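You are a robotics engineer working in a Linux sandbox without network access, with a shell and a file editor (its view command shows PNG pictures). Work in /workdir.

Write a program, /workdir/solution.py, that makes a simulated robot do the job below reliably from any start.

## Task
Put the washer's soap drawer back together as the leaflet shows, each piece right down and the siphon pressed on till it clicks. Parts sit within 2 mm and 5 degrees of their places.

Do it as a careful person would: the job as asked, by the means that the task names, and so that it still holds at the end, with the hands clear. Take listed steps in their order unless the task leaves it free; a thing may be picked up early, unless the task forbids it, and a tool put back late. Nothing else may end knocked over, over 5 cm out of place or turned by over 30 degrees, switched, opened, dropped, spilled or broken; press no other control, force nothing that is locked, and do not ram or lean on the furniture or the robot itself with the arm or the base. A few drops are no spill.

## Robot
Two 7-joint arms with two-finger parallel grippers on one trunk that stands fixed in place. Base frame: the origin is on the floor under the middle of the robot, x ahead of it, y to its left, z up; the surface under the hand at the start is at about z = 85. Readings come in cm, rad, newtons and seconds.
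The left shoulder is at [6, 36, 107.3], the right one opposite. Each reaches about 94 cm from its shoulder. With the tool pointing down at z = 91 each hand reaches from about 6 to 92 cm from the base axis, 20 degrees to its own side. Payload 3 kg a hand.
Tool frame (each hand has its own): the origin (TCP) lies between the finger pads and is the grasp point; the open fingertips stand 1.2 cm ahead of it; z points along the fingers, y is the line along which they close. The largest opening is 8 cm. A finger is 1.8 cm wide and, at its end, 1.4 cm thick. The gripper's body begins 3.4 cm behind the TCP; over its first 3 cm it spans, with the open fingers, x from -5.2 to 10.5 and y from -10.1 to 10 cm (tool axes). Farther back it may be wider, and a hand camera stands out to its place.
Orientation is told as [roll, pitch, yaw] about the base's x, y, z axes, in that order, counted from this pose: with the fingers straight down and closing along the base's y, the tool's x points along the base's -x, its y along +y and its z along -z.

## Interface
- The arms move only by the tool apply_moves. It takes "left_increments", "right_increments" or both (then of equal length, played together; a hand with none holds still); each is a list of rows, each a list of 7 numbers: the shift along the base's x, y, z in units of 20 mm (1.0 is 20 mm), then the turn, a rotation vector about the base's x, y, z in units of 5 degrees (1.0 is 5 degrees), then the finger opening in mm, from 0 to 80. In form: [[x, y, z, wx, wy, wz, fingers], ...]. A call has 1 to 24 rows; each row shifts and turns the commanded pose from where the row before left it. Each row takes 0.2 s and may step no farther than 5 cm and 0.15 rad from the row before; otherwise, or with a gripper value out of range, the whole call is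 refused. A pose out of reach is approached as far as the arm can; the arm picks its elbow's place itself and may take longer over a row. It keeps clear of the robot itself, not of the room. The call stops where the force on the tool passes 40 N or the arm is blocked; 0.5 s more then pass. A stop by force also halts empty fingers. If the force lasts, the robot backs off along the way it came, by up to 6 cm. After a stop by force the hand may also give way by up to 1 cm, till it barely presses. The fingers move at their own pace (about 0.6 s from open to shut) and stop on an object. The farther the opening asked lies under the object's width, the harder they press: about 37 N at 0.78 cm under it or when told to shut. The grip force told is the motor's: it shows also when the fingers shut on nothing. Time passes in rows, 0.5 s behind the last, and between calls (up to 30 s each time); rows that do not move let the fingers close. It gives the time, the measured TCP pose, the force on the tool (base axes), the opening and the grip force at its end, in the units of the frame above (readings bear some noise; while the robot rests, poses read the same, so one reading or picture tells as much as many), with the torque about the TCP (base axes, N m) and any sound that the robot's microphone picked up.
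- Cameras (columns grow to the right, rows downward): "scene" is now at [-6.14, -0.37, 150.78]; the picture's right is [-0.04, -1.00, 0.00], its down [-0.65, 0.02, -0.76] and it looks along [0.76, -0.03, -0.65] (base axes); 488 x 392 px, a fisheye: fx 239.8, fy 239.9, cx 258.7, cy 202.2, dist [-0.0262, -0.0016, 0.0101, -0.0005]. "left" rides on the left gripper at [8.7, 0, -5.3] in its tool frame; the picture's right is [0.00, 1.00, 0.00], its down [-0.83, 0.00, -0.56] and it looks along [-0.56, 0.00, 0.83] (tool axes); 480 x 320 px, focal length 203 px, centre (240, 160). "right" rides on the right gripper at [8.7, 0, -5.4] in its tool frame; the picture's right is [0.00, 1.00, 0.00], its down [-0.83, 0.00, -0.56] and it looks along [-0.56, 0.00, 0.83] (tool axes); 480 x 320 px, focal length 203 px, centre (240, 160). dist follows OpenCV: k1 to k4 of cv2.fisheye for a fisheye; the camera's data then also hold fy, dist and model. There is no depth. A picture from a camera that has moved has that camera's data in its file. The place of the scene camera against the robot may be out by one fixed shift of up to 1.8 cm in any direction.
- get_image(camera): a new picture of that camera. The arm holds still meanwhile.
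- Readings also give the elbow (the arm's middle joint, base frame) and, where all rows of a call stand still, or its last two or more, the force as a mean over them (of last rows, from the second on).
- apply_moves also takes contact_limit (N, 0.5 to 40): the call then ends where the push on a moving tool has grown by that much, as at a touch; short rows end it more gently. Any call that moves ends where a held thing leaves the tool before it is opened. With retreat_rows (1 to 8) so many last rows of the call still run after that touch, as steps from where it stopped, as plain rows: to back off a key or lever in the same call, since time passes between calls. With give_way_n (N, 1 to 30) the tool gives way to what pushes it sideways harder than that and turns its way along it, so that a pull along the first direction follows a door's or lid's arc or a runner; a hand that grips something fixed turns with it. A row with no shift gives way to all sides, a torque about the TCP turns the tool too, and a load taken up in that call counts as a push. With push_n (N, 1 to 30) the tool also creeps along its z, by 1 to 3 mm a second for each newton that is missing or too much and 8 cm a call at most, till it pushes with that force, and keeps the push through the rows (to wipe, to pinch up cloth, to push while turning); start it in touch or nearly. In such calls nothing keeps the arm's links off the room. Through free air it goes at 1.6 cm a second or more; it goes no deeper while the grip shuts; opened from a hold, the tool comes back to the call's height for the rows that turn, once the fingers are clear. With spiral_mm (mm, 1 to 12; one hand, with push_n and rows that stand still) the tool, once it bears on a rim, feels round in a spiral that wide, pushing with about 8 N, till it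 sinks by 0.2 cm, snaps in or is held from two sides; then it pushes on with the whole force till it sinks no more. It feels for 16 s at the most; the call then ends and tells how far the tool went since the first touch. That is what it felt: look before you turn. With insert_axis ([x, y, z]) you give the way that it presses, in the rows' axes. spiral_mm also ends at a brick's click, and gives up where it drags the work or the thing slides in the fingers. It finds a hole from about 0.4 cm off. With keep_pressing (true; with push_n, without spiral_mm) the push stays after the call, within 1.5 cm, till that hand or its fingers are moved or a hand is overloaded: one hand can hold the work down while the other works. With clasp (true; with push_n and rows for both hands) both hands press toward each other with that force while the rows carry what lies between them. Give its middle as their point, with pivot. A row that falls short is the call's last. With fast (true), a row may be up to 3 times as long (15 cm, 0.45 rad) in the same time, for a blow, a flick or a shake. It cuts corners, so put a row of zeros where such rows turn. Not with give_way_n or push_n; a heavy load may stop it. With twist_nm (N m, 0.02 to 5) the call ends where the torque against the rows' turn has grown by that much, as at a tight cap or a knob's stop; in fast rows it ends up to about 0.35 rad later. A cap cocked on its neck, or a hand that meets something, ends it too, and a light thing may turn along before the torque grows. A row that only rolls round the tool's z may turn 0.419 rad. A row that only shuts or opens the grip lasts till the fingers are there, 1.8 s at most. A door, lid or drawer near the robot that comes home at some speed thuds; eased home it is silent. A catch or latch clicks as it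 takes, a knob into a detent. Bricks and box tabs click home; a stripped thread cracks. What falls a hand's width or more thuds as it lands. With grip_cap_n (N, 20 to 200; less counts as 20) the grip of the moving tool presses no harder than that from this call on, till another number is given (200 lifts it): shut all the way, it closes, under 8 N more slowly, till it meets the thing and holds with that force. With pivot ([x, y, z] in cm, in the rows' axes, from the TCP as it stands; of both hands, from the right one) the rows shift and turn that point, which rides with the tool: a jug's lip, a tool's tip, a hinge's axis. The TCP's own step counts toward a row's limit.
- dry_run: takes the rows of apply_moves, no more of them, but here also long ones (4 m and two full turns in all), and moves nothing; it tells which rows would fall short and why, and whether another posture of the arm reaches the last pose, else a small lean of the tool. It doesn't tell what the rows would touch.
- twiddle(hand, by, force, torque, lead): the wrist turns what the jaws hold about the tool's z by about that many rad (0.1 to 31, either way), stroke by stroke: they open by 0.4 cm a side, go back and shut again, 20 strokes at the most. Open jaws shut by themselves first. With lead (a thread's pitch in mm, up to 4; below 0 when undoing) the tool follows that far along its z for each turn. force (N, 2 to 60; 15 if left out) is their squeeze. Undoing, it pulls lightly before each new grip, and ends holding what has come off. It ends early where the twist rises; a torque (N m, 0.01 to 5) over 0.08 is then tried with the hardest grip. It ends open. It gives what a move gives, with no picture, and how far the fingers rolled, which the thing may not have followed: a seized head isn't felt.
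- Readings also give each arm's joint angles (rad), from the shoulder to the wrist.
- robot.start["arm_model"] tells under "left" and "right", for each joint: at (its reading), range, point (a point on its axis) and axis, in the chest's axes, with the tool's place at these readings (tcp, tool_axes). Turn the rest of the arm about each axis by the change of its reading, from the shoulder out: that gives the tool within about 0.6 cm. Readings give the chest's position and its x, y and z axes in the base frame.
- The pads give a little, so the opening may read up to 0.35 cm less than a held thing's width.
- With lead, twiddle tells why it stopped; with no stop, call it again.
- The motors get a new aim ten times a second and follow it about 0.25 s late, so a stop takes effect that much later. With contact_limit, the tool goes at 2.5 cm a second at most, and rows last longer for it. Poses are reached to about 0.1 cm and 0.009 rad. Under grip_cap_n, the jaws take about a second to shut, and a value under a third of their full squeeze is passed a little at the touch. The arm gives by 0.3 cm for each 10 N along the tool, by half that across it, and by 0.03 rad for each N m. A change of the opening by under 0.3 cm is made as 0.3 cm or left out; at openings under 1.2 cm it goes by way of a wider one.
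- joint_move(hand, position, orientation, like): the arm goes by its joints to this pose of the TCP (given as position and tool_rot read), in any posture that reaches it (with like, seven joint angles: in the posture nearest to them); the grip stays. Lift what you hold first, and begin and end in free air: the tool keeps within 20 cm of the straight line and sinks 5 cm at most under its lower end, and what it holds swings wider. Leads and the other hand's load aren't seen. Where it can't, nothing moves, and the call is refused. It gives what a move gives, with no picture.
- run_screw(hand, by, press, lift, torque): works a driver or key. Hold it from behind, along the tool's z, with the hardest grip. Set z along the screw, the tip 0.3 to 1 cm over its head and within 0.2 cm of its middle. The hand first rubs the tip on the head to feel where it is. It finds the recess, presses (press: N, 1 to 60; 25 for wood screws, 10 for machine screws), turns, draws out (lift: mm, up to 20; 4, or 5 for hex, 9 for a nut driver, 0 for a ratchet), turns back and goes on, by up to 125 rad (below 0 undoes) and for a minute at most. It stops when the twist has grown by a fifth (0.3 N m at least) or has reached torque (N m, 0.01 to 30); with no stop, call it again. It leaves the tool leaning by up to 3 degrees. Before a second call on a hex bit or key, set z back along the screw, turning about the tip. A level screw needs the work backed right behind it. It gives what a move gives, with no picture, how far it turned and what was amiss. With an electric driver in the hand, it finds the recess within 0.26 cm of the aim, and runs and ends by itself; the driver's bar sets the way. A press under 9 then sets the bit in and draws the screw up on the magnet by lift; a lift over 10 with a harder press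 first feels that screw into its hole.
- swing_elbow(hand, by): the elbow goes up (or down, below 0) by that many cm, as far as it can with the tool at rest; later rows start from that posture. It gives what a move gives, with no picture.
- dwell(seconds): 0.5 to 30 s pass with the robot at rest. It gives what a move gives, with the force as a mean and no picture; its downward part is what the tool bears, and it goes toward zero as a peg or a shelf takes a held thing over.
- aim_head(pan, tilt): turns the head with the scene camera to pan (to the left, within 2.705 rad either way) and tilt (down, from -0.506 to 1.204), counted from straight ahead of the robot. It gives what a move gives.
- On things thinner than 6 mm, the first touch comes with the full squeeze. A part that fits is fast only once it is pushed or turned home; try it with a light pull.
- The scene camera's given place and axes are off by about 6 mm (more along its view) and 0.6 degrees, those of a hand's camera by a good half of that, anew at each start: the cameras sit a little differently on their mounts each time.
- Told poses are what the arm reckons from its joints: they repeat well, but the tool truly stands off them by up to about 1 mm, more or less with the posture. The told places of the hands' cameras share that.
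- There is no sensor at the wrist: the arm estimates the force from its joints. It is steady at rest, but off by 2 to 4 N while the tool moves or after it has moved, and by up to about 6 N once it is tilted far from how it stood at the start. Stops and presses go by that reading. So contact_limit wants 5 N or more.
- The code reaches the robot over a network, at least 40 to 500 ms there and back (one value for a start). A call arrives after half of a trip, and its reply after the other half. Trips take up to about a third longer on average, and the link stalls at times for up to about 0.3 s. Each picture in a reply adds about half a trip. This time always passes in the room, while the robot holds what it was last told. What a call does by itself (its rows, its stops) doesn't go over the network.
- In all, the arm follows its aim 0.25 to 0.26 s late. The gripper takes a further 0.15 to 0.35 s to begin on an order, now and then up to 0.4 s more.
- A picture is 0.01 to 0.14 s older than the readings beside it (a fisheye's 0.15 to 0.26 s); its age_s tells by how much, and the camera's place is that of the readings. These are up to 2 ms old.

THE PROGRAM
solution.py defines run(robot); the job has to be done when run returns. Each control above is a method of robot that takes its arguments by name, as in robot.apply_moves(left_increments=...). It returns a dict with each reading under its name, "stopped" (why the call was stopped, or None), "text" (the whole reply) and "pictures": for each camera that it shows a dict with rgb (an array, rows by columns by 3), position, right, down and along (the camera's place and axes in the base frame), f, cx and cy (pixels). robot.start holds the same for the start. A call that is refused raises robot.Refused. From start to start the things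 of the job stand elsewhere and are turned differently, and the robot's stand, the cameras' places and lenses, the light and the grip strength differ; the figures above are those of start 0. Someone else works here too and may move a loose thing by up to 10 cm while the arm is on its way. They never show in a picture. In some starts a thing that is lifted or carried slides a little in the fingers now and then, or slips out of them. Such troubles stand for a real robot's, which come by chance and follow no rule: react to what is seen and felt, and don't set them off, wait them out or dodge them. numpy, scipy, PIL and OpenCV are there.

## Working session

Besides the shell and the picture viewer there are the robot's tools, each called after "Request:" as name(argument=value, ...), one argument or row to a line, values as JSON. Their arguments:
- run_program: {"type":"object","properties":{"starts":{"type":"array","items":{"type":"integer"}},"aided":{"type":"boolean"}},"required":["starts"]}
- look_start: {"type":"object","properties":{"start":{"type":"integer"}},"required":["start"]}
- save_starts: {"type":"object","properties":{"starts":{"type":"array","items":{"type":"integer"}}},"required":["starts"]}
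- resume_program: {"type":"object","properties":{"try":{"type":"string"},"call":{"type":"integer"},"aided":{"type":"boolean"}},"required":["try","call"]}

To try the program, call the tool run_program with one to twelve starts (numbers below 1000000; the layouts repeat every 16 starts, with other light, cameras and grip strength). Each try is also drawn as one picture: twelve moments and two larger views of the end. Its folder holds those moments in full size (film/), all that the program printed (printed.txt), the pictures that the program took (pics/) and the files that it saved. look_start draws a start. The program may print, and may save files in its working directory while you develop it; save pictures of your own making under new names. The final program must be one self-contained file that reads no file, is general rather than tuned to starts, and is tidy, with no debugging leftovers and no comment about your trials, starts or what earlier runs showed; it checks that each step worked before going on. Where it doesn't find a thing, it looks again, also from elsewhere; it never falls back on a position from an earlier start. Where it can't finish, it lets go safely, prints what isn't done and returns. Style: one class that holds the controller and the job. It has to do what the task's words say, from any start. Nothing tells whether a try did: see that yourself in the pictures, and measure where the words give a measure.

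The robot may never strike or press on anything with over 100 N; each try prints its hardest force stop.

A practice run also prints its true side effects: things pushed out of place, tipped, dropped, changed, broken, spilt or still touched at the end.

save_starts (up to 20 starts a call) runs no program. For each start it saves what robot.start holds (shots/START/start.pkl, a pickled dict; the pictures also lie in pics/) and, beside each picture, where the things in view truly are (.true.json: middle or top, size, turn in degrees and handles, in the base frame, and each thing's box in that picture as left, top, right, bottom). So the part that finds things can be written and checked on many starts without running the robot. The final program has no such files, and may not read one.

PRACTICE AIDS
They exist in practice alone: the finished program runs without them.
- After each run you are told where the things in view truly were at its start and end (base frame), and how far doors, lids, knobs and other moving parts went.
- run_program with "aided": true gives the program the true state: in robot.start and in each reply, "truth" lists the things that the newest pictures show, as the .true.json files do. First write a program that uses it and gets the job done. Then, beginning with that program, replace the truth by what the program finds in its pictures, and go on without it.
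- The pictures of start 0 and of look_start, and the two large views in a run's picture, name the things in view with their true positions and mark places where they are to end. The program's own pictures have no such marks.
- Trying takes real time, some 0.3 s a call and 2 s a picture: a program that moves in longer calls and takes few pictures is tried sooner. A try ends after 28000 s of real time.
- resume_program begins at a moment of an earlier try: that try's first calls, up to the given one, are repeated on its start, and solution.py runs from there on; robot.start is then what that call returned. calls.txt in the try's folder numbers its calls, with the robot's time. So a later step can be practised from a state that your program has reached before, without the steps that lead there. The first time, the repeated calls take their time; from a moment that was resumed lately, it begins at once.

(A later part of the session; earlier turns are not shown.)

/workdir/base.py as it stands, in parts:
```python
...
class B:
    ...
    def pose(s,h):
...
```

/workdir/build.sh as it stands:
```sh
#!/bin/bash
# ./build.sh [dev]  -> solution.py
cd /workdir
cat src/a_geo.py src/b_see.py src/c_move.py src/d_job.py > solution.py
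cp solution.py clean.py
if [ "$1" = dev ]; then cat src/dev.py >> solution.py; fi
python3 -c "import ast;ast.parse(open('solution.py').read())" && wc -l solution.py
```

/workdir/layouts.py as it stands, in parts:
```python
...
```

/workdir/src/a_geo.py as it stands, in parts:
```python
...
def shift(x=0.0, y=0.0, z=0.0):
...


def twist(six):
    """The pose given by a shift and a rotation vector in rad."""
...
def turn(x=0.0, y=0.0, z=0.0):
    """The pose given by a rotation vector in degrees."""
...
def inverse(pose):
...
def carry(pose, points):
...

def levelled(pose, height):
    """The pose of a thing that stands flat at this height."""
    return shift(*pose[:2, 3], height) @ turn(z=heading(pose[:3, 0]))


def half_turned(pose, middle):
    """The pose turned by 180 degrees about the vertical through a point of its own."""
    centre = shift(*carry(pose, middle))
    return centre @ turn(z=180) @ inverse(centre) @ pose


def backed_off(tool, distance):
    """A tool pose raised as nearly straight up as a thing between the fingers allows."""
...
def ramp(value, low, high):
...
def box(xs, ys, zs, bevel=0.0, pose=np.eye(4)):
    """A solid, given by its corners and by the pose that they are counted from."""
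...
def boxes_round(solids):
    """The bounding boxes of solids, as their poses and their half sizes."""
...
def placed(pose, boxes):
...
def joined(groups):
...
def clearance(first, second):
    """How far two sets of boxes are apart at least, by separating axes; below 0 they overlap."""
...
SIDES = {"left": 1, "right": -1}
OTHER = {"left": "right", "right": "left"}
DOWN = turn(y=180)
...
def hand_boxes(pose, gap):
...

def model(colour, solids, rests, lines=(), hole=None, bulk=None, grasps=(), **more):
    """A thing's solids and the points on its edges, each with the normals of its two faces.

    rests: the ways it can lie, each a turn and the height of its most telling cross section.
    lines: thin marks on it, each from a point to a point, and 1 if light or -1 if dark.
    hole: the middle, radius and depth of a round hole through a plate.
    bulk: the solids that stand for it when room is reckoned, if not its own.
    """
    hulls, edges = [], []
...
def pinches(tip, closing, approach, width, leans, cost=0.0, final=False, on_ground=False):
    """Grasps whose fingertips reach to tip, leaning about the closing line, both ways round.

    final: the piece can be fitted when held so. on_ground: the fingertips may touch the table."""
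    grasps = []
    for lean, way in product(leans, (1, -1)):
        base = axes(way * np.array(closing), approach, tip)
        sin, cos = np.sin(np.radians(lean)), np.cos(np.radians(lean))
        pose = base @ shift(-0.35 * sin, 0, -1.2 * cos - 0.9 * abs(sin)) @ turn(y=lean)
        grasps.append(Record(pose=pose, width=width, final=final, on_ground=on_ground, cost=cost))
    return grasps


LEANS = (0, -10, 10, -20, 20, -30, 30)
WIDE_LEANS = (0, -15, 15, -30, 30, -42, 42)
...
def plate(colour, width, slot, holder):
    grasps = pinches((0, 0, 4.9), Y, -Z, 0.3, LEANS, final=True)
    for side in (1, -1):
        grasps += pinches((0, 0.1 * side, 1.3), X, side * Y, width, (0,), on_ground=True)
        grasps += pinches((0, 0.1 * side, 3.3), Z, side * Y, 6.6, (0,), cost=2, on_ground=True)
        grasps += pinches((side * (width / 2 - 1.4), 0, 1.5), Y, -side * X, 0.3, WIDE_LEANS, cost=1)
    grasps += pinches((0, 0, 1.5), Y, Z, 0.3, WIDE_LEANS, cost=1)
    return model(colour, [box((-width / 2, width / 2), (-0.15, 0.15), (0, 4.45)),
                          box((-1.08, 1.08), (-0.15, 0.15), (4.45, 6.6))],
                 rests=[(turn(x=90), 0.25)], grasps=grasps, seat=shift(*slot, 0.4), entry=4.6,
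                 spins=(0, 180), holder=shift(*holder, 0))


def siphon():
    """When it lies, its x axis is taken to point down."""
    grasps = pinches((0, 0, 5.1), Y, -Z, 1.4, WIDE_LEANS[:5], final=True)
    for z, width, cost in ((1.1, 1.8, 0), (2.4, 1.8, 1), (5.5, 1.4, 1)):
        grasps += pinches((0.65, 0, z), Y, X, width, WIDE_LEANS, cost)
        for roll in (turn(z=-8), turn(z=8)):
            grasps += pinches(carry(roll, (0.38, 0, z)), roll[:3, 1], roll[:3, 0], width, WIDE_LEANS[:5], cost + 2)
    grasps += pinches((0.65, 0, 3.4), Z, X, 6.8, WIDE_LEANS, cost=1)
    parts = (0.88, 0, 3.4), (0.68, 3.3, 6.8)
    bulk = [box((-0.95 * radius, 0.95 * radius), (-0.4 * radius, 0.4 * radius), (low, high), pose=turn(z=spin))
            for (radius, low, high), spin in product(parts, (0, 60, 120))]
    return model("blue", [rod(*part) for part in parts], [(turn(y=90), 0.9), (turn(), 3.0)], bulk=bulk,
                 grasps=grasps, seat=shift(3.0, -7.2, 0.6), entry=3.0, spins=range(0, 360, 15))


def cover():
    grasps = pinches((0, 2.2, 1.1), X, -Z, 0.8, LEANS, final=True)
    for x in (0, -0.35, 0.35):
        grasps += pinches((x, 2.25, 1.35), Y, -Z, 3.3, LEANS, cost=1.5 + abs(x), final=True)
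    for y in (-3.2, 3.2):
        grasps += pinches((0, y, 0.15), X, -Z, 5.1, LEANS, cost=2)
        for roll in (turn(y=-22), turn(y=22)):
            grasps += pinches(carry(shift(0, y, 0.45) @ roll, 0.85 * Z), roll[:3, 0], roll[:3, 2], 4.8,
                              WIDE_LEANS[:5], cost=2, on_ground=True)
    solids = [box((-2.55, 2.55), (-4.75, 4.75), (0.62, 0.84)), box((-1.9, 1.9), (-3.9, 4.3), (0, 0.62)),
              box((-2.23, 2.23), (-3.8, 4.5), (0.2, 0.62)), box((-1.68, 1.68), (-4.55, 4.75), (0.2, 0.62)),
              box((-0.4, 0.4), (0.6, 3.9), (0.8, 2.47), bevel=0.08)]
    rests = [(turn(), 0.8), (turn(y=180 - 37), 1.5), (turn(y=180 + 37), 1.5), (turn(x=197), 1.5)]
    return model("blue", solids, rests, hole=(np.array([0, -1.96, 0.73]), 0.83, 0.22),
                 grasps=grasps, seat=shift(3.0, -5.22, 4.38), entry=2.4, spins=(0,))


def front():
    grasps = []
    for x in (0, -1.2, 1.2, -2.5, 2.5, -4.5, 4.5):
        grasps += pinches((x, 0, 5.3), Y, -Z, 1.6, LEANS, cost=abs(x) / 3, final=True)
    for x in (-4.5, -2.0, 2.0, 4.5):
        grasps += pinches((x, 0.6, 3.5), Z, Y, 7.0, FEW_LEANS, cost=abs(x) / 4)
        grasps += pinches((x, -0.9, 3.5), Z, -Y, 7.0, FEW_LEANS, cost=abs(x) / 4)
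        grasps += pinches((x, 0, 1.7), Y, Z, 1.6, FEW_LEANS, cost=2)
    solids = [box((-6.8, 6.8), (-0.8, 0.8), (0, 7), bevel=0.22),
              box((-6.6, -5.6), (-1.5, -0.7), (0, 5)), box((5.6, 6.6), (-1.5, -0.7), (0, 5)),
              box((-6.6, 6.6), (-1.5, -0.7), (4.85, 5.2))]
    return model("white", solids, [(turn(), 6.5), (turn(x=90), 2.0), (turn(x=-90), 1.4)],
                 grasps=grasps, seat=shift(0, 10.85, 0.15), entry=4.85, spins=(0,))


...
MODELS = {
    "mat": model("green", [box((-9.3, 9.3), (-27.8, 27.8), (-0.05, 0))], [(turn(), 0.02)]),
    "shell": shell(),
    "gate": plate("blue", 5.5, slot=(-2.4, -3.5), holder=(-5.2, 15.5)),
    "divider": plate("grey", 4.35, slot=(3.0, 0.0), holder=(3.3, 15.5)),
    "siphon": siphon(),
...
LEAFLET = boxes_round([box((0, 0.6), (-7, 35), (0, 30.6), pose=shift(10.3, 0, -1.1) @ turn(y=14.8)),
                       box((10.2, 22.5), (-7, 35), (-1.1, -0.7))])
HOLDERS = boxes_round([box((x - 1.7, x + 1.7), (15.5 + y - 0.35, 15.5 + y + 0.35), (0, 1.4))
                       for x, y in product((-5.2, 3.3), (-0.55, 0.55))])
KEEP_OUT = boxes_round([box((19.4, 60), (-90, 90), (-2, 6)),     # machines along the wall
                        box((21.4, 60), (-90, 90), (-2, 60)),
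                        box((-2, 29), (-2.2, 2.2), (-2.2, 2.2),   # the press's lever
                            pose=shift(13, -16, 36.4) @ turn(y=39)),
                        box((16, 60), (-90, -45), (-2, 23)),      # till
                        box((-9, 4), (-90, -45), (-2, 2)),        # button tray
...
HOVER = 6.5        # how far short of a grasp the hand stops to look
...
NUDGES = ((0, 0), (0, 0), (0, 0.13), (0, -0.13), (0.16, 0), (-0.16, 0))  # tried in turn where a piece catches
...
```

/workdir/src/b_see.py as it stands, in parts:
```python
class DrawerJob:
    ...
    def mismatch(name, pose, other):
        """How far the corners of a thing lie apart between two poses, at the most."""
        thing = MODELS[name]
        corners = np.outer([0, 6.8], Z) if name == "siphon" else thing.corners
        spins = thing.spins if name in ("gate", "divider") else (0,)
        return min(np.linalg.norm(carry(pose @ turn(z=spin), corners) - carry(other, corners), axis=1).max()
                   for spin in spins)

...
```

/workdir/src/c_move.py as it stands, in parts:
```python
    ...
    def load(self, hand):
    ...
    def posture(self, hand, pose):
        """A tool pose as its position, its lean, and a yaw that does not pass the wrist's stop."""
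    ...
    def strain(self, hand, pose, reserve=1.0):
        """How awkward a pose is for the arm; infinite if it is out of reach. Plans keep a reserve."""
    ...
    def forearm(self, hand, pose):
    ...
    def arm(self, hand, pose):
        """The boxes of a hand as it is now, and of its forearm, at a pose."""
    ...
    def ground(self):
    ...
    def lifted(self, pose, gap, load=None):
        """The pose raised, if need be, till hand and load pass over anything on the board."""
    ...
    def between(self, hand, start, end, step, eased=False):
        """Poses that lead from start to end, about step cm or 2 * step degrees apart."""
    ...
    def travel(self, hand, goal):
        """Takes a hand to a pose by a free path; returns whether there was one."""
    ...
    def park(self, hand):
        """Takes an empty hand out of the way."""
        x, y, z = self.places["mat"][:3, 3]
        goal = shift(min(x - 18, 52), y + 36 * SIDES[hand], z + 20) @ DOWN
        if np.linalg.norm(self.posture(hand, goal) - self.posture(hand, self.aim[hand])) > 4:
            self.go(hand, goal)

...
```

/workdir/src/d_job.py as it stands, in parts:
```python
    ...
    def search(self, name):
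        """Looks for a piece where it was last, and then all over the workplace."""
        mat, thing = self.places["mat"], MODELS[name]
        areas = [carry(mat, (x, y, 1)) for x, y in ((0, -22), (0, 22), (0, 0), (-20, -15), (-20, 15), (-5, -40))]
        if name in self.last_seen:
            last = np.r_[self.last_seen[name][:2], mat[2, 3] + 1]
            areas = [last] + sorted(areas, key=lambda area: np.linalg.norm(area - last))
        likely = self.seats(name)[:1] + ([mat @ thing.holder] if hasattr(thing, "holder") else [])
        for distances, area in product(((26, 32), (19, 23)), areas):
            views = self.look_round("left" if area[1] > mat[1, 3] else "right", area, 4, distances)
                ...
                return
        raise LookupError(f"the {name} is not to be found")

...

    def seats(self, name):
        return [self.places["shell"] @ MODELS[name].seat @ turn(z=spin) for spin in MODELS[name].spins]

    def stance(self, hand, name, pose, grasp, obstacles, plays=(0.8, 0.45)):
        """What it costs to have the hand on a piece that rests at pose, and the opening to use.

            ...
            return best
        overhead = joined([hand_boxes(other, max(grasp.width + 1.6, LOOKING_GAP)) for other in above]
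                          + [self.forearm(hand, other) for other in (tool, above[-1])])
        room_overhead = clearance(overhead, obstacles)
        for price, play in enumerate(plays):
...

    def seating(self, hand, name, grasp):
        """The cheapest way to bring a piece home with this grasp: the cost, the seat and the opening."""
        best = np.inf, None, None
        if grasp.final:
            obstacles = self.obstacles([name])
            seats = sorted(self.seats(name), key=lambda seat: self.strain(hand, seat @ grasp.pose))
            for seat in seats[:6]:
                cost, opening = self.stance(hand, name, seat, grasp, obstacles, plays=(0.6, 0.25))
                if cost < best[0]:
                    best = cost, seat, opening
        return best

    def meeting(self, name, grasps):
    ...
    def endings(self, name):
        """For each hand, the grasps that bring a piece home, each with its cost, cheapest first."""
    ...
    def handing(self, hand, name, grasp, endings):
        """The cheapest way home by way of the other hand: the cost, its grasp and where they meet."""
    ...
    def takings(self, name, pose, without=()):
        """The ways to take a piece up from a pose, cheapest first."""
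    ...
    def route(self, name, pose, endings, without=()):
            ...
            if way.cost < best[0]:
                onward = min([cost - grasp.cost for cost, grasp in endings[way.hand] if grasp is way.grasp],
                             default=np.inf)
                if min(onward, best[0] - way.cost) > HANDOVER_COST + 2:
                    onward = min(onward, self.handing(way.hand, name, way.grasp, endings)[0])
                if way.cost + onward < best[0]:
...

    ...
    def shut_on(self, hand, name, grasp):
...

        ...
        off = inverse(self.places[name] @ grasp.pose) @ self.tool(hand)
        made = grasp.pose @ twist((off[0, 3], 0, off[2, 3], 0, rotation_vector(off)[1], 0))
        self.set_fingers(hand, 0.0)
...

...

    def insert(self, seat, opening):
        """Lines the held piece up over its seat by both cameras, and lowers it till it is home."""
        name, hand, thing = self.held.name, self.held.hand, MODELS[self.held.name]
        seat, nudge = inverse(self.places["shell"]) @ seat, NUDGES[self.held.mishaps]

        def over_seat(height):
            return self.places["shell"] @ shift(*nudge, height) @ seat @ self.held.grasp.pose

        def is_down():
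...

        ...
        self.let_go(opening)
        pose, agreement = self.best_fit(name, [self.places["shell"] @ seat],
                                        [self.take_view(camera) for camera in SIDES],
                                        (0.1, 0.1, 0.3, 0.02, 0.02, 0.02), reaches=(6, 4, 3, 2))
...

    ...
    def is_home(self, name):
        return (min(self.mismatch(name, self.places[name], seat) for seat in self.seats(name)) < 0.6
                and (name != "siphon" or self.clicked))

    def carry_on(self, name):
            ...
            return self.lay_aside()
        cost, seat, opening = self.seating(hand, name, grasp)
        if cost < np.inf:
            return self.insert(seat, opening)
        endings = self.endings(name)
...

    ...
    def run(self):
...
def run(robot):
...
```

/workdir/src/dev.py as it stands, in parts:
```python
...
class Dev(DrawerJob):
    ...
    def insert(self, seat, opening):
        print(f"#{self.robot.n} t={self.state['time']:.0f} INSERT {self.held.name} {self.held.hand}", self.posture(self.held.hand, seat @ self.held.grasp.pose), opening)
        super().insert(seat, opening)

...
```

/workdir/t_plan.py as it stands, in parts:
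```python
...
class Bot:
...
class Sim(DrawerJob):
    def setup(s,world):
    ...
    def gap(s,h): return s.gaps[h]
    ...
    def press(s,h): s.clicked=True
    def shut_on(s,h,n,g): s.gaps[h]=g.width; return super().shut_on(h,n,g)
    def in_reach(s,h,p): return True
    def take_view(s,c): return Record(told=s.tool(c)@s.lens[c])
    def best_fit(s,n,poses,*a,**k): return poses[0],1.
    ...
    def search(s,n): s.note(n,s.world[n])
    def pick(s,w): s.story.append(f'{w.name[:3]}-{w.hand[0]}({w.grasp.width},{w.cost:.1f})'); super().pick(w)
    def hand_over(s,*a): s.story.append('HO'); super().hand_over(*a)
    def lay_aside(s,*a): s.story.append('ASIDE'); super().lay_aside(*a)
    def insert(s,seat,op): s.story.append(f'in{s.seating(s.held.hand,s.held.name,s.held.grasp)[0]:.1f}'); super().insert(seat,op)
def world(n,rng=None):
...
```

```bash
cd /workdir && cat > t_why.py <<'E'
from t_plan import *
from collections import Counter
def parts(j,hand,without):
    m=j.places['mat']; o=OTHER[hand]
    d=dict(leaflet=placed(m,LEAFLET),holders=placed(m,HOLDERS),**{f'keep{i}':placed(m,(KEEP_OUT[0][i:i+1],KEEP_OUT[1][i:i+1])) for i in range(len(KEEP_OUT[0]))})
    d.update({n:placed(p,MODELS[n].boxes) for n,p in j.places.items() if n not in('mat',*without)})
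    return d
def worst(b,d): return min((round(float(clearance(b,v)),1),k) for k,v in d.items())
def why(j,hand,name,pose,grasp,play=.45):
    tool=pose@grasp.pose
    if tool[2,2]>=-0.6: return 'tilt'
    if j.strain(hand,tool)==np.inf: return 'strain'
    hv=backed_off(tool,HOVER); above=[hv,j.lifted(hv,grasp.width),j.lifted(tool,grasp.width,Record(name=name,grasp=grasp))]
    if max(j.strain(hand,o) for o in above)==np.inf: return 'above'
    op=min(grasp.width+2*play,8); g=clearance(hand_boxes(tool,op),j.ground())
    if g<=(-0.3 if grasp.on_ground else .02): return 'ground'
    d=parts(j,hand,[name])
    r=worst(joined(hand_boxes(backed_off(tool,b),op) for b in(0,1.5,3.5)),d)
    if r[0]<.15: return f'{r[1]} {r[0]}'
    r=worst(joined([hand_boxes(o,max(grasp.width+1.6,4)) for o in above]+[j.forearm(hand,o) for o in(tool,above[-1])]),d)
    if r[0]<.15: return f'over {r[1]} {r[0]}'
    return 'ok'
class Why(Sim):
    told=0
    def go(s,hand,goal):
        if not s.travel(hand,goal):
            if s.told<1:
                s.told+=1; l=s.load(hand); d=parts(s,hand,[l.name] if l else []); d['ground']=s.ground(); d['arm']=s.arm(OTHER[hand],s.tool(OTHER[hand]))
                a,b=s.lifted(s.aim[hand],s.gap(hand),l),s.lifted(goal,s.gap(hand),l)
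                print('NOWAY',hand,s.posture(hand,s.aim[hand]),'->',s.posture(hand,goal),file=sys.stderr)
                for p in [s.aim[hand],a]+s.between(hand,a,b,8)+[goal]: print('   ',s.posture(hand,p),'%.1f'%s.strain(hand,p,0),worst(s.arm(hand,p),d),file=sys.stderr)
            raise RuntimeError('no free way')
    def route(s,name,pose,endings,without=()):
        w=super().route(name,pose,endings,without)
        if not w and not without and s.told<2 and not s.held:
            s.told+=1
            for h in SIDES:
                print('NOROUTE',name,h,'pick',dict(Counter(why(s,h,name,pose,g) for g in MODELS[name].grasps)),file=sys.stderr)
                if not endings[h]: print('    seat',dict(Counter(why(s,h,name,s.seats(name)[0],g,.25) for g in MODELS[name].grasps if g.final)),file=sys.stderr)
        return w
clean.STEPS_PER_PIECE=7
for n in map(int,sys.argv[1:]):
    W=world(n,np.random.default_rng(n) if n>=16 else None); j=Why(Bot(n%16)); j.setup(W); print('==',n,file=sys.stderr)
    with contextlib.redirect_stdout(io.StringIO()): j.run()
E
python3 t_why.py 1 6 12 13 15 2>&1 | cut -c1-420
```

```text
== 1
NOROUTE cover left pick {'strain': 70, 'ok': 2, 'shell 0.1': 2, 'shell -0.4': 2, 'shell -0.7': 1, 'tilt': 40, 'shell -0.8': 2, 'shell -1.1': 2, 'shell -1.4': 2}
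    seat {'strain': 44, 'above': 4, 'divider -0.5': 8}
NOROUTE cover right pick {'ok': 46, 'shell 0.1': 2, 'shell -0.4': 2, 'siphon 0.0': 1, 'strain': 14, 'siphon -0.2': 1, 'shell -0.1': 2, 'shell -0.7': 3, 'tilt': 40, 'shell -0.3': 2, 'shell -0.8': 4, 'shell -0.5': 2, 'shell -1.1': 2, 'shell -1.4': 2}
    seat {'strain': 50, 'divider -0.5': 6}
NOROUTE cover left pick {'ok': 69, 'strain': 14, 'tilt': 40}
    seat {'strain': 44, 'above': 4, 'divider -0.5': 8}
NOROUTE cover right pick {'ok': 83, 'tilt': 40}
    seat {'strain': 50, 'divider -0.5': 6}
== 6
NOROUTE siphon left pick {'tilt': 10, 'strain': 116}
NOROUTE siphon right pick {'tilt': 10, 'strain': 74, 'leaflet -3.8': 1, 'keep1 -4.6': 1, 'leaflet -3.1': 2, 'ground': 3, 'leaflet -2.1': 1, 'above': 2, 'leaflet -2.6': 3, 'leaflet -4.2': 1, 'keep1 -4.3': 1, 'leaflet -3.3': 3, 'keep1 -3.4': 1, 'leaflet -2.3': 4, 'leaflet -1.5': 1, 'keep1 -3.8': 1, 'leaflet -1.9': 2, 'leaflet -3.4': 2, 'leaflet -0.5': 2, 'shell -0.1': 2, 'shell -1.5': 1, 'leaflet -0.2': 1, 'keep1 -0.8'
== 12
NOROUTE gate left pick {'front -0.5': 10, 'front -0.7': 4, 'tilt': 46, 'above': 2, 'front -0.3': 1, 'ground': 1}
NOROUTE gate right pick {'front -0.5': 8, 'above': 2, 'front -0.7': 2, 'strain': 4, 'tilt': 46, 'front -0.3': 1, 'ground': 1}
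== 13
NOROUTE siphon left pick {'tilt': 16, 'strain': 94, 'leaflet -3.5': 2, 'leaflet -2.8': 2, 'leaflet -4.2': 2, 'leaflet -2.6': 2, 'leaflet -4.3': 2, 'leaflet -3.6': 2, 'leaflet -3.4': 2, 'ground': 2}
NOROUTE siphon right pick {'tilt': 16, 'leaflet -3.9': 4, 'leaflet -4.4': 4, 'leaflet -2.6': 8, 'leaflet -3.5': 6, 'keep1 -3.9': 2, 'leaflet -2.8': 2, 'leaflet -5.1': 2, 'above': 6, 'leaflet -4.2': 2, 'strain': 16, 'leaflet -2.5': 4, 'keep1 -1.6': 2, 'leaflet -4.7': 2, 'keep1 -1.5': 2, 'leaflet -4.3': 4, 'ground': 22, 'keep1 -4.7': 1, 'leaflet -3.6': 2, 'leaflet -5.0': 4, 'leaflet -1.2': 2, 'leaflet -3.4': 2, 'keep1 
NOROUTE siphon left pick {'tilt': 16, 'strain': 94, 'leaflet -3.5': 2, 'leaflet -2.8': 2, 'leaflet -4.2': 2, 'leaflet -2.6': 2, 'leaflet -4.3': 2, 'leaflet -3.6': 2, 'leaflet -3.4': 2, 'ground': 2}
NOROUTE siphon right pick {'tilt': 16, 'leaflet -3.9': 4, 'leaflet -4.4': 4, 'leaflet -2.6': 8, 'leaflet -3.5': 6, 'keep1 -3.9': 2, 'leaflet -2.8': 2, 'leaflet -5.1': 2, 'above': 6, 'leaflet -4.2': 2, 'strain': 16, 'leaflet -2.5': 4, 'keep1 -1.6': 2, 'leaflet -4.7': 2, 'keep1 -1.5': 2, 'leaflet -4.3': 4, 'ground': 22, 'keep1 -4.7': 1, 'leaflet -3.6': 2, 'leaflet -5.0': 4, 'leaflet -1.2': 2, 'leaflet -3.4': 2, 'keep1 
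== 15
NOROUTE gate left pick {'front -0.4': 6, 'front -0.5': 4, 'front -0.7': 4, 'tilt': 46, 'leaflet -5.7': 1, 'ground': 2, 'front -1.6': 1}
NOROUTE gate right pick {'front -0.4': 4, 'above': 2, 'front -0.5': 2, 'strain': 6, 'front -0.7': 2, 'tilt': 46, 'front -1.6': 1, 'ground': 1}
```

```bash
cd /workdir && python3 - <<'E'
def sub(path, old, new, count=1):
    s=open(path).read()
    assert s.count(old)>=1, (path, old[:60])
    open(path,'w').write(s.replace(old,new,count))
A,B,C,D='/workdir/src/a_geo.py','/workdir/src/b_see.py','/workdir/src/c_move.py','/workdir/src/d_job.py'
sub(A,'''def levelled(''','''def turn_about(point, x=0.0, y=0.0, z=0.0):
    return shift(*point) @ turn(x, y, z) @ shift(*np.negative(point))


def levelled(''')
sub(A,'''    centre = shift(*carry(pose, middle))
    return centre @ turn(z=180) @ inverse(centre) @ pose
''','''    return turn_about(carry(pose, middle), z=180) @ pose
''')
sub(A,'''def model(colour, solids, rests, lines=(), hole=None, bulk=None, grasps=(), **more):''',
'''def model(colour, solids, rests, lines=(), hole=None, bulk=None, grasps=(), **more):''')
sub(A,'''        grasps.append(Record(pose=pose, width=width, final=final, on_ground=on_ground, cost=cost))
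    return grasps
''','''        grasps.append(Record(pose=pose, width=width, final=final, on_ground=on_ground, cost=cost, becomes=None))
    return grasps


def askew(grasps, axis, angles, lift=(0, 0, 0)):
    """Grasps for tight places: turned about an axis, so that the jaws swing the piece into line."""
    return [Record(pose=shift(*lift) @ turn_about(carry(grasp.pose, 0.35 * Z), *way * angle * axis) @ grasp.pose,
                   width=grasp.width / np.cos(np.radians(angle)) + 1.8 * np.tan(np.radians(angle)),
                   final=False, on_ground=False, cost=grasp.cost + 2 + angle / 10, becomes=grasp)
            for grasp, angle, way in product(grasps, angles, (1, -1))]
''')
sub(A,'''                 rests=[(turn(x=90), 0.25)], grasps=grasps, seat=shift(*slot, 0.4), entry=4.6,
                 spins=(0, 180), holder=shift(*holder, 0))''','''                 rests=[(turn(x=90), 0.25)], grasps=grasps, seat=shift(*slot, 0.4), entry=4.6,
                 arrivals=[turn(), turn(z=180)], holder=shift(*holder, 0))''')
sub(A,'''        grasps += pinches((0.65, 0, z), Y, X, width, WIDE_LEANS, cost)
''','''        straight = pinches((0.65, 0, z), Y, X, width, WIDE_LEANS, cost)
        grasps += straight + askew(straight, X, (15, 30, 45))
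''')
sub(A,"entry=3.0, spins=range(0, 360, 15))","entry=3.0,\n                 arrivals=[turn(z=spin) for spin in range(0, 360, 15)])")
sub(A,'''    grasps = pinches((0, 2.2, 1.1), X, -Z, 0.8, LEANS, final=True)
    for x in (0, -0.35, 0.35):
        grasps += pinches((x, 2.25, 1.35), Y, -Z, 3.3, LEANS, cost=1.5 + abs(x), final=True)
''','''    """It may arrive with its near edge first, and fall flat when let go."""
    grasps = pinches((0, 2.2, 1.1), X, -Z, 0.8, LEANS, final=True)
    grasps += pinches((0, 2.25, 1.35), Y, -Z, 3.3, LEANS, cost=1.5)
''')
sub(A,"entry=2.4, spins=(0,))","entry=2.4,\n                 arrivals=[turn_about((-2.3, 0, 0.62), y=-tilt) for tilt in (0, 4, 7, 10)])")
sub(A,'''        grasps += pinches((x, 0, 5.3), Y, -Z, 1.6, LEANS, cost=abs(x) / 3, final=True)
''','''        straight = pinches((x, 0, 5.3), Y, -Z, 1.6, LEANS, cost=abs(x) / 3, final=True)
        grasps += straight + askew(straight[:2], X, (8, 15, 22, 30), lift=0.2 * Z)
''')
sub(A,"entry=4.85, spins=(0,))","entry=4.85, arrivals=[turn()])")
sub(B,'''        spins = thing.spins if name in ("gate", "divider") else (0,)
''','''        spins = (0, 180) if name in ("gate", "divider") else (0,)
''')
sub(D,'''    def seats(self, name):
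        return [self.places["shell"] @ MODELS[name].seat @ turn(z=spin) for spin in MODELS[name].spins]
''','''    def seat(self, name):
        return self.places["shell"] @ MODELS[name].seat
''')
sub(D,'likely = self.seats(name)[:1] + (','likely = [self.seat(name)] + (')
sub(D,'''the cost, the seat and the opening."""
        best = np.inf, None, None
        if grasp.final:
            obstacles = self.obstacles([name])
            seats = sorted(self.seats(name), key=lambda seat: self.strain(hand, seat @ grasp.pose))
            for seat in seats[:6]:
                cost, opening = self.stance(hand, name, seat, grasp, obstacles, plays=(0.6, 0.25))
                if cost < best[0]:
                    best = cost, seat, opening
        return best
''','''the cost, the arrival and the opening."""
        best = np.inf, None, None
        if grasp.final:
            obstacles, seat = self.obstacles([name]), self.seat(name)
            for arrival in sorted(MODELS[name].arrivals, key=lambda a: self.strain(hand, seat @ a @ grasp.pose))[:6]:
                cost, opening = self.stance(hand, name, seat @ arrival, grasp, obstacles, plays=(0.6, 0.25))
                cost += 250 * (1 - arrival[2, 2])
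                if cost < best[0]:
                    best = cost, arrival, opening
        return best
''')
sub(D,'''                onward = min([cost - grasp.cost for cost, grasp in endings[way.hand] if grasp is way.grasp],
                             default=np.inf)
''','''                hold = way.grasp.becomes or way.grasp
                onward = min([cost - hold.cost for cost, grasp in endings[way.hand] if grasp is hold], default=np.inf)
''')
sub(D,"self.handing(way.hand, name, way.grasp, endings)[0])","self.handing(way.hand, name, hold, endings)[0])")
sub(D,'''        made = grasp.pose @ twist(''','''        grasp = grasp.becomes or grasp
        made = grasp.pose @ twist(''')
sub(D,'''    def insert(self, seat, opening):''','''    def insert(self, arrival, opening):''')
sub(D,'''        seat, nudge = inverse(self.places["shell"]) @ seat, NUDGES[self.held.mishaps]

        def over_seat(height):
            return self.places["shell"] @ shift(*nudge, height) @ seat @ self.held.grasp.pose
''','''        nudge = NUDGES[self.held.mishaps]

        def over_seat(height):
            return self.seat(name) @ shift(*nudge, height) @ arrival @ self.held.grasp.pose
''')
sub(D,'''self.best_fit(name, [self.places["shell"] @ seat],
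                                        [self.take_view(camera) for camera in SIDES],''','''self.best_fit(name, [self.seat(name)], [self.take_view(camera) for camera in SIDES],''')
sub(D,'''        return (min(self.mismatch(name, self.places[name], seat) for seat in self.seats(name)) < 0.6
                and (name != "siphon" or self.clicked))''','''        return self.mismatch(name, self.places[name], self.seat(name)) < 0.6 and (name != "siphon" or self.clicked)''')
sub(D,'''        cost, seat, opening = self.seating(hand, name, grasp)
        if cost < np.inf:
            return self.insert(seat, opening)''','''        cost, arrival, opening = self.seating(hand, name, grasp)
        if cost < np.inf:
            return self.insert(arrival, opening)''')
sub('/workdir/src/dev.py',"self.posture(self.held.hand, seat @ self.held.grasp.pose), opening)","self.posture(self.held.hand, self.seat(self.held.name) @ seat @ self.held.grasp.pose), opening, f'tilt {np.degrees(np.arccos(min(seat[2,2],1))):.0f}')")
sub('/workdir/t_why.py',"s.seats(name)[0]","s.seat(name)")
sub('/workdir/t_why.py',"if s.told<1:\n                s.told+=1;","if s.told2<1:\n                s.told2+=1;")
sub('/workdir/t_why.py',"    told=0","    told=told2=0")
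sub('/workdir/t_why.py',"if not w and not without and s.told<2 and not s.held:","if not w and not without and s.told<1 and not s.held and (not s.takings(name,pose) and name not in('gate','divider') or not(endings['left'] or endings['right'])):")
sub('/workdir/t_why.py',"dict(Counter(why(s,h,name,pose,g) for g in MODELS[name].grasps))","short(why(s,h,name,pose,g) for g in MODELS[name].grasps)")
sub('/workdir/t_why.py',"class Why","""def short(it):
    d={}
    for w in it:
        k,_,v=w.rpartition(' ') if ' ' in w else (w,'','0'); n,b=d.get(k,(0,-99)); d[k]=(n+1,max(b,float(v)))
    return d
class Why""")
sub('/workdir/t_plan.py',"s.gaps[h]=g.width;","s.gaps[h]=(g.becomes or g).width;")
sub('/workdir/t_plan.py',"({w.grasp.width},","({w.grasp.width:.1f},")
sub('/workdir/t_plan.py',"s.held.grasp)[0]:.1f}')","s.held.grasp)[0]:.1f}'+(f't{np.degrees(np.arccos(seat[2,2])):.0f}' if seat[2,2]<.9999 else ''))")
E
./build.sh dev; python3 t_why.py 1 6 12 13 15 2>&1 | cut -c1-320
```

```text
1527 solution.py
== 1
== 6
NOWAY left [ 52.   32.  106.1  -0.   -0.   -0. ] -> [  52.6  -25.5   93.2    7.1  -29.1 -166.3]
    [ 52.   32.  106.1  -0.   -0.   -0. ] 0.0 (14.8, 'keep6')
    [ 52.   32.  106.1  -0.   -0.   -0. ] 0.0 (14.8, 'keep6')
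    [ 52.   28.2 105.4   0.5  -1.9 -11.1] 0.0 (14.5, 'keep6')
    [ 52.1  24.3 104.8   1.   -3.9 -22.2] 0.0 (15.0, 'keep5')
    [ 52.1  20.5 104.1   1.4  -5.8 -33.3] 0.0 (14.7, 'keep5')
    [ 52.2  16.7 103.4   1.9  -7.8 -44.3] 0.0 (14.5, 'keep5')
    [ 52.2  12.8 102.8   2.4  -9.7 -55.4] 0.0 (12.1, 'shell')
    [ 52.2   9.  102.1   2.9 -11.7 -66.5] 0.1 (11.0, 'shell')
    [ 52.3   5.2 101.4   3.3 -13.6 -77.6] 0.1 (10.7, 'shell')
    [ 52.3   1.3 100.8   3.8 -15.5 -88.7] 0.1 (10.4, 'shell')
    [ 52.3  -2.5 100.1   4.3 -17.5 -99.8] 0.1 (10.2, 'shell')
    [  52.4   -6.3   99.4    4.8  -19.4 -110.8] 0.2 (10.1, 'shell')
    [  52.4  -10.2   98.8    5.2  -21.4 -121.9] 0.2 (10.1, 'shell')
    [  52.5  -14.    98.1    5.7  -23.3 -133. ] 0.3 (6.2, 'arm')
    [  52.5  -17.8   97.4    6.2  -25.3 -144.1] 0.3 (2.1, 'arm')
    [  52.5  -21.7   96.8    6.7  -27.2 -155.2] 0.4 (1.6, 'arm')
    [  52.6  -25.5   96.1    7.1  -29.1 -166.3] 0.4 (-0.9, 'arm')
    [  52.6  -25.5   93.2    7.1  -29.1 -166.3] 0.4 (-0.4, 'arm')
== 12
NOWAY right [ 60.5 -19.1 107.   30.3 -17.5  60. ] -> [ 71.5 -18.7  94.2  14.2  -4.9  70.8]
    [ 60.5 -19.1 107.   30.3 -17.5  60. ] 0.5 (7.8, 'keep2')
    [ 60.5 -19.1 107.   30.3 -17.5  60. ] 0.5 (7.8, 'keep2')
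    [ 64.2 -19.  103.3  24.9 -13.3  63.6] 0.4 (6.1, 'keep2')
    [ 67.8 -18.8  99.6  19.5  -9.1  67.2] 0.2 (3.5, 'keep2')
    [ 71.5 -18.7  96.   14.2  -4.9  70.8] 0.1 (0.5, 'keep2')
    [ 71.5 -18.7  94.2  14.2  -4.9  70.8] 0.1 (0.8, 'keep2')
== 13
NOROUTE siphon left pick {'tilt': (40, 0.0), 'strain': (291, 0.0), 'leaflet': (24, -1.4), 'gate': (3, -0.9), 'above': (3, 0.0), 'shell': (9, -0.6), 'ground': (8, 0.0)}
NOROUTE siphon right pick {'tilt': (40, 0.0), 'leaflet': (115, -0.4), 'keep1': (11, -1.5), 'ground': (96, 0.0), 'gate': (4, -0.4), 'shell': (34, -0.1), 'above': (18, 0.0), 'strain': (53, 0.0), 'keep2': (3, -1.1), 'keep0': (4, -1.0)}
== 15
NOWAY right [68.5 -3.2 96.3  0.   0.  90. ] -> [ 45.6  22.7  98.1  -0.3  10.  182. ]
    [68.5 -3.2 96.3  0.   0.  90. ] 0.0 (1.3, 'leaflet')
    [68.5 -3.2 96.3  0.   0.  90. ] 0.0 (1.3, 'leaflet')
    [ 65.6   0.   96.5  -0.    1.2 101.5] 0.0 (2.1, 'divider')
    [ 62.8   3.2  96.7  -0.1   2.5 113. ] 0.0 (4.0, 'divider')
    [ 59.9   6.5  97.   -0.1   3.7 124.5] 0.0 (4.5, 'shell')
    [ 57.    9.7  97.2  -0.2   5.  136. ] 0.0 (4.6, 'shell')
    [ 54.2  13.   97.4  -0.2   6.2 147.5] 0.0 (5.8, 'front')
    [ 51.3  16.2  97.7  -0.3   7.5 159. ] 0.0 (4.3, 'front')
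    [ 48.4  19.4  97.9  -0.3   8.7 170.5] 0.0 (0.8, 'arm')
    [ 45.6  22.7  98.1  -0.3  10.  182. ] 0.0 (-1.9, 'arm')
    [ 45.6  22.7  98.1  -0.3  10.  182. ] 0.0 (-1.9, 'arm')
```

```bash
cd /workdir && python3 - <<'E'
def sub(path, old, new, count=1):
    s=open(path).read()
    assert s.count(old)>=1, (path, old[:60])
    open(path,'w').write(s.replace(old,new,count))
A,B,C,D='/workdir/src/a_geo.py','/workdir/src/b_see.py','/workdir/src/c_move.py','/workdir/src/d_job.py'
s=open(A).read()
a=s.index("    for z, width, cost in ((1.1, 1.8, 0)"); b=s.index("    parts = (0.88")
s=s[:a]+'''    for z, width, cost in ((1.1, 1.8, 0), (2.4, 1.8, 1), (5.7, 1.4, 1)):
        straight = pinches((0.65, 0, z), Y, X, width, WIDE_LEANS, cost)
        straight += pinches((0.3, 0, z), Y, X, width, (0,), cost + 1.5)
        grasps += straight + askew(straight, X, (15, 30, 45))
        for roll in (turn(z=-8), turn(z=8)):
            grasps += pinches(carry(roll, (0.38, 0, z)), roll[:3, 1], roll[:3, 0], width, WIDE_LEANS[:5], cost + 2)
    grasps += pinches((0.2, 0, 3.4), Z, X, 6.8, WIDE_LEANS, cost=1)
'''+s[b:]
open(A,'w').write(s)
sub(A,'''KEEP_OUT = boxes_round([box((19.4, 60), (-90, 90), (-2, 6)),     # machines along the wall
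                        box((21.4, 60), (-90, 90), (-2, 60)),
''','''KEEP_OUT = boxes_round([box((21.4, 60), (-90, 90), (-2, 60)),    # machines along the wall
                        box((19.4, 22), (-45, -22), (-2, 6)),     # the cleaner's knobs
                        box((19.8, 22), (-19, -7), (-2, 2.3)),    # the press's foot
''')
sub(D,"room_overhead = clearance(overhead, obstacles)","room_overhead = clearance(overhead, obstacles) - 0.6")
sub(D,'''        overhead = joined(''','''        strain += 2 * ramp(SIDES[hand] * (self.places["mat"] - tool)[1, 3], 5, 25)
        overhead = joined(''')
sub(C,"goal = shift(min(x - 18, 52), y + 36 * SIDES[hand], z + 20) @ DOWN","goal = shift(min(x - 20, 48), y + 42 * SIDES[hand], z + 20) @ DOWN")
E
./build.sh dev; (python3 t_plan.py 0 8 > /tmp/a.txt 2>&1 & python3 t_plan.py 8 16 > /tmp/b.txt 2>&1; wait; cat /tmp/a.txt /tmp/b.txt)
```

```text
1530 solution.py
0 [55.5 -4. ]  6s gat-l(0.3,0.0) in0.0 div-l(0.3,0.0) in0.0 sip-l(1.8,2.4) HO in0.8 cov-r(0.8,1.7) in2.0 fro-l(1.6,0.0) in1.1 |  OK
1 [80.5  6. ]  3s gat-l(0.3,2.9) in0.2 div-l(0.3,0.4) in0.6 sip-r(1.8,1.4) HO in2.2 cov-r(0.8,0.6) ASIDE cov-l(0.8,1.9) in5.0t7 fro-l(1.6,0.1) in1.2 |  OK
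2 [70.5  6. ]  3s gat-l(0.3,0.2) in0.0 div-l(0.3,0.0) in0.0 sip-r(1.8,1.8) HO in1.4 cov-r(0.8,0.0) in1.9t4 fro-l(1.6,0.0) in1.1 |  OK
3 [70.5 -4. ]  3s gat-l(0.3,0.0) in0.1 div-l(0.3,0.2) in0.2 sip-r(6.8,1.4) HO in1.3 cov-r(0.8,0.0) in3.1 fro-l(1.6,0.0) in1.1 |  OK
4 [65.5 -9. ]  4s gat-l(0.3,2.9) in0.2 div-l(0.3,0.2) in0.2 sip-r(6.8,1.4) HO in1.3 cov-r(0.8,0.0) in1.3 fro-l(1.6,0.0) in1.2 |  OK
5 [65.5  6. ]  5s gat-l(0.3,0.0) in0.0 div-l(0.3,0.0) in0.0 sip-r(1.8,2.5) HO in1.0 cov-r(0.8,0.0) in1.3 fro-l(1.6,0.0) in1.1 |  OK
6 [70.5 -4. ]  10s gat-l(0.3,0.0) in0.1 div-l(0.3,1.2) in0.2 sip-r(1.4,4.2) ASIDE sip-l(1.8,2.1) HO in0.7 cov-r(0.8,0.4) in1.3 fro-l(2.5,4.5) in1.2 |  OK
7 [70.5  1. ]  4s gat-l(0.3,0.0) in0.0 div-l(0.3,0.0) in0.0 sip-r(2.3,7.6) HO in1.5 cov-r(0.8,1.2) in1.8t4 fro-l(1.6,0.0) in1.1 |  OK
8 [70.5  6. ]  4s gat-l(0.3,0.1) in0.5 div-l(0.3,0.0) in0.0 sip-r(1.8,4.4) HO in1.1 cov-r(0.8,0.0) in1.9t4 fro-l(1.6,0.0) in1.1 |  OK
9 [70.5  1. ]  4s gat-l(0.3,0.0) in0.0 div-l(0.3,0.0) in0.0 sip-r(1.8,1.2) HO in1.4 cov-r(5.1,2.2) HO in2.2t4 fro-l(1.6,0.0) in1.1 |  OK
10 [65.5  6. ]  6s gat-l(0.3,0.7) in0.0 fro-l(1.6,0.0) ASIDE div-l(0.3,0.0) in0.0 sip-r(1.8,0.1) HO in1.1 cov-r(0.8,0.0) in1.3 fro-l(1.6,0.0) in1.8 |  OK
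11 [60.5  1. ]  4s gat-l(0.3,3.3) in0.6 div-l(0.3,0.0) in0.0 sip-r(1.8,0.1) HO in1.1 cov-r(0.8,0.6) in1.3 fro-l(1.6,0.0) in1.1 |  OK
12 [65.5 -4. ]  6s fro-l(1.6,0.0) ASIDE gat-l(0.3,0.0) in0.0 div-l(0.3,0.0) in0.0 sip-r(6.8,2.5) HO in1.3 cov-r(0.8,0.0) in3.2 fro-l(1.6,0.0) in1.1 |  OK
13 [65.5 -4. ] f[ 3.8 27.5]96 s[  9.1 -10.2]-50 c[ -7.3 -22.2]-175 14s gat-l(0.3,0.0) in0.0 div-l(0.3,0.0) in0.0 | Setback: there is no way to take the siphon. Giving up: there is no way to take the siphon. FAIL
14 [70.5 -4. ]  4s gat-l(0.3,0.0) in0.1 div-l(0.3,0.2) in0.2 sip-r(1.8,1.5) HO in1.3 cov-r(0.8,0.0) in1.3 fro-l(1.6,0.1) in1.1 |  OK
15 [65.5  1. ]  7s fro-l(1.6,0.9) ASIDE gat-l(0.3,0.0) in0.0 div-l(0.3,0.0) in0.0 sip-l(1.8,2.0) HO in0.9 cov-r(0.8,0.6) in1.3 fro-l(1.6,0.0) in1.7 |  OK
```

View /workdir/shots/13/pics/000_scene.png

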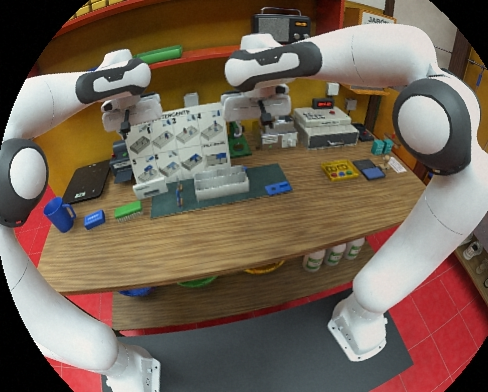

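```bash
cd /workdir
nohup python3 t_plan.py 16 110 q > /tmp/rand.txt 2>&1 &
```

```text
(no output)
```

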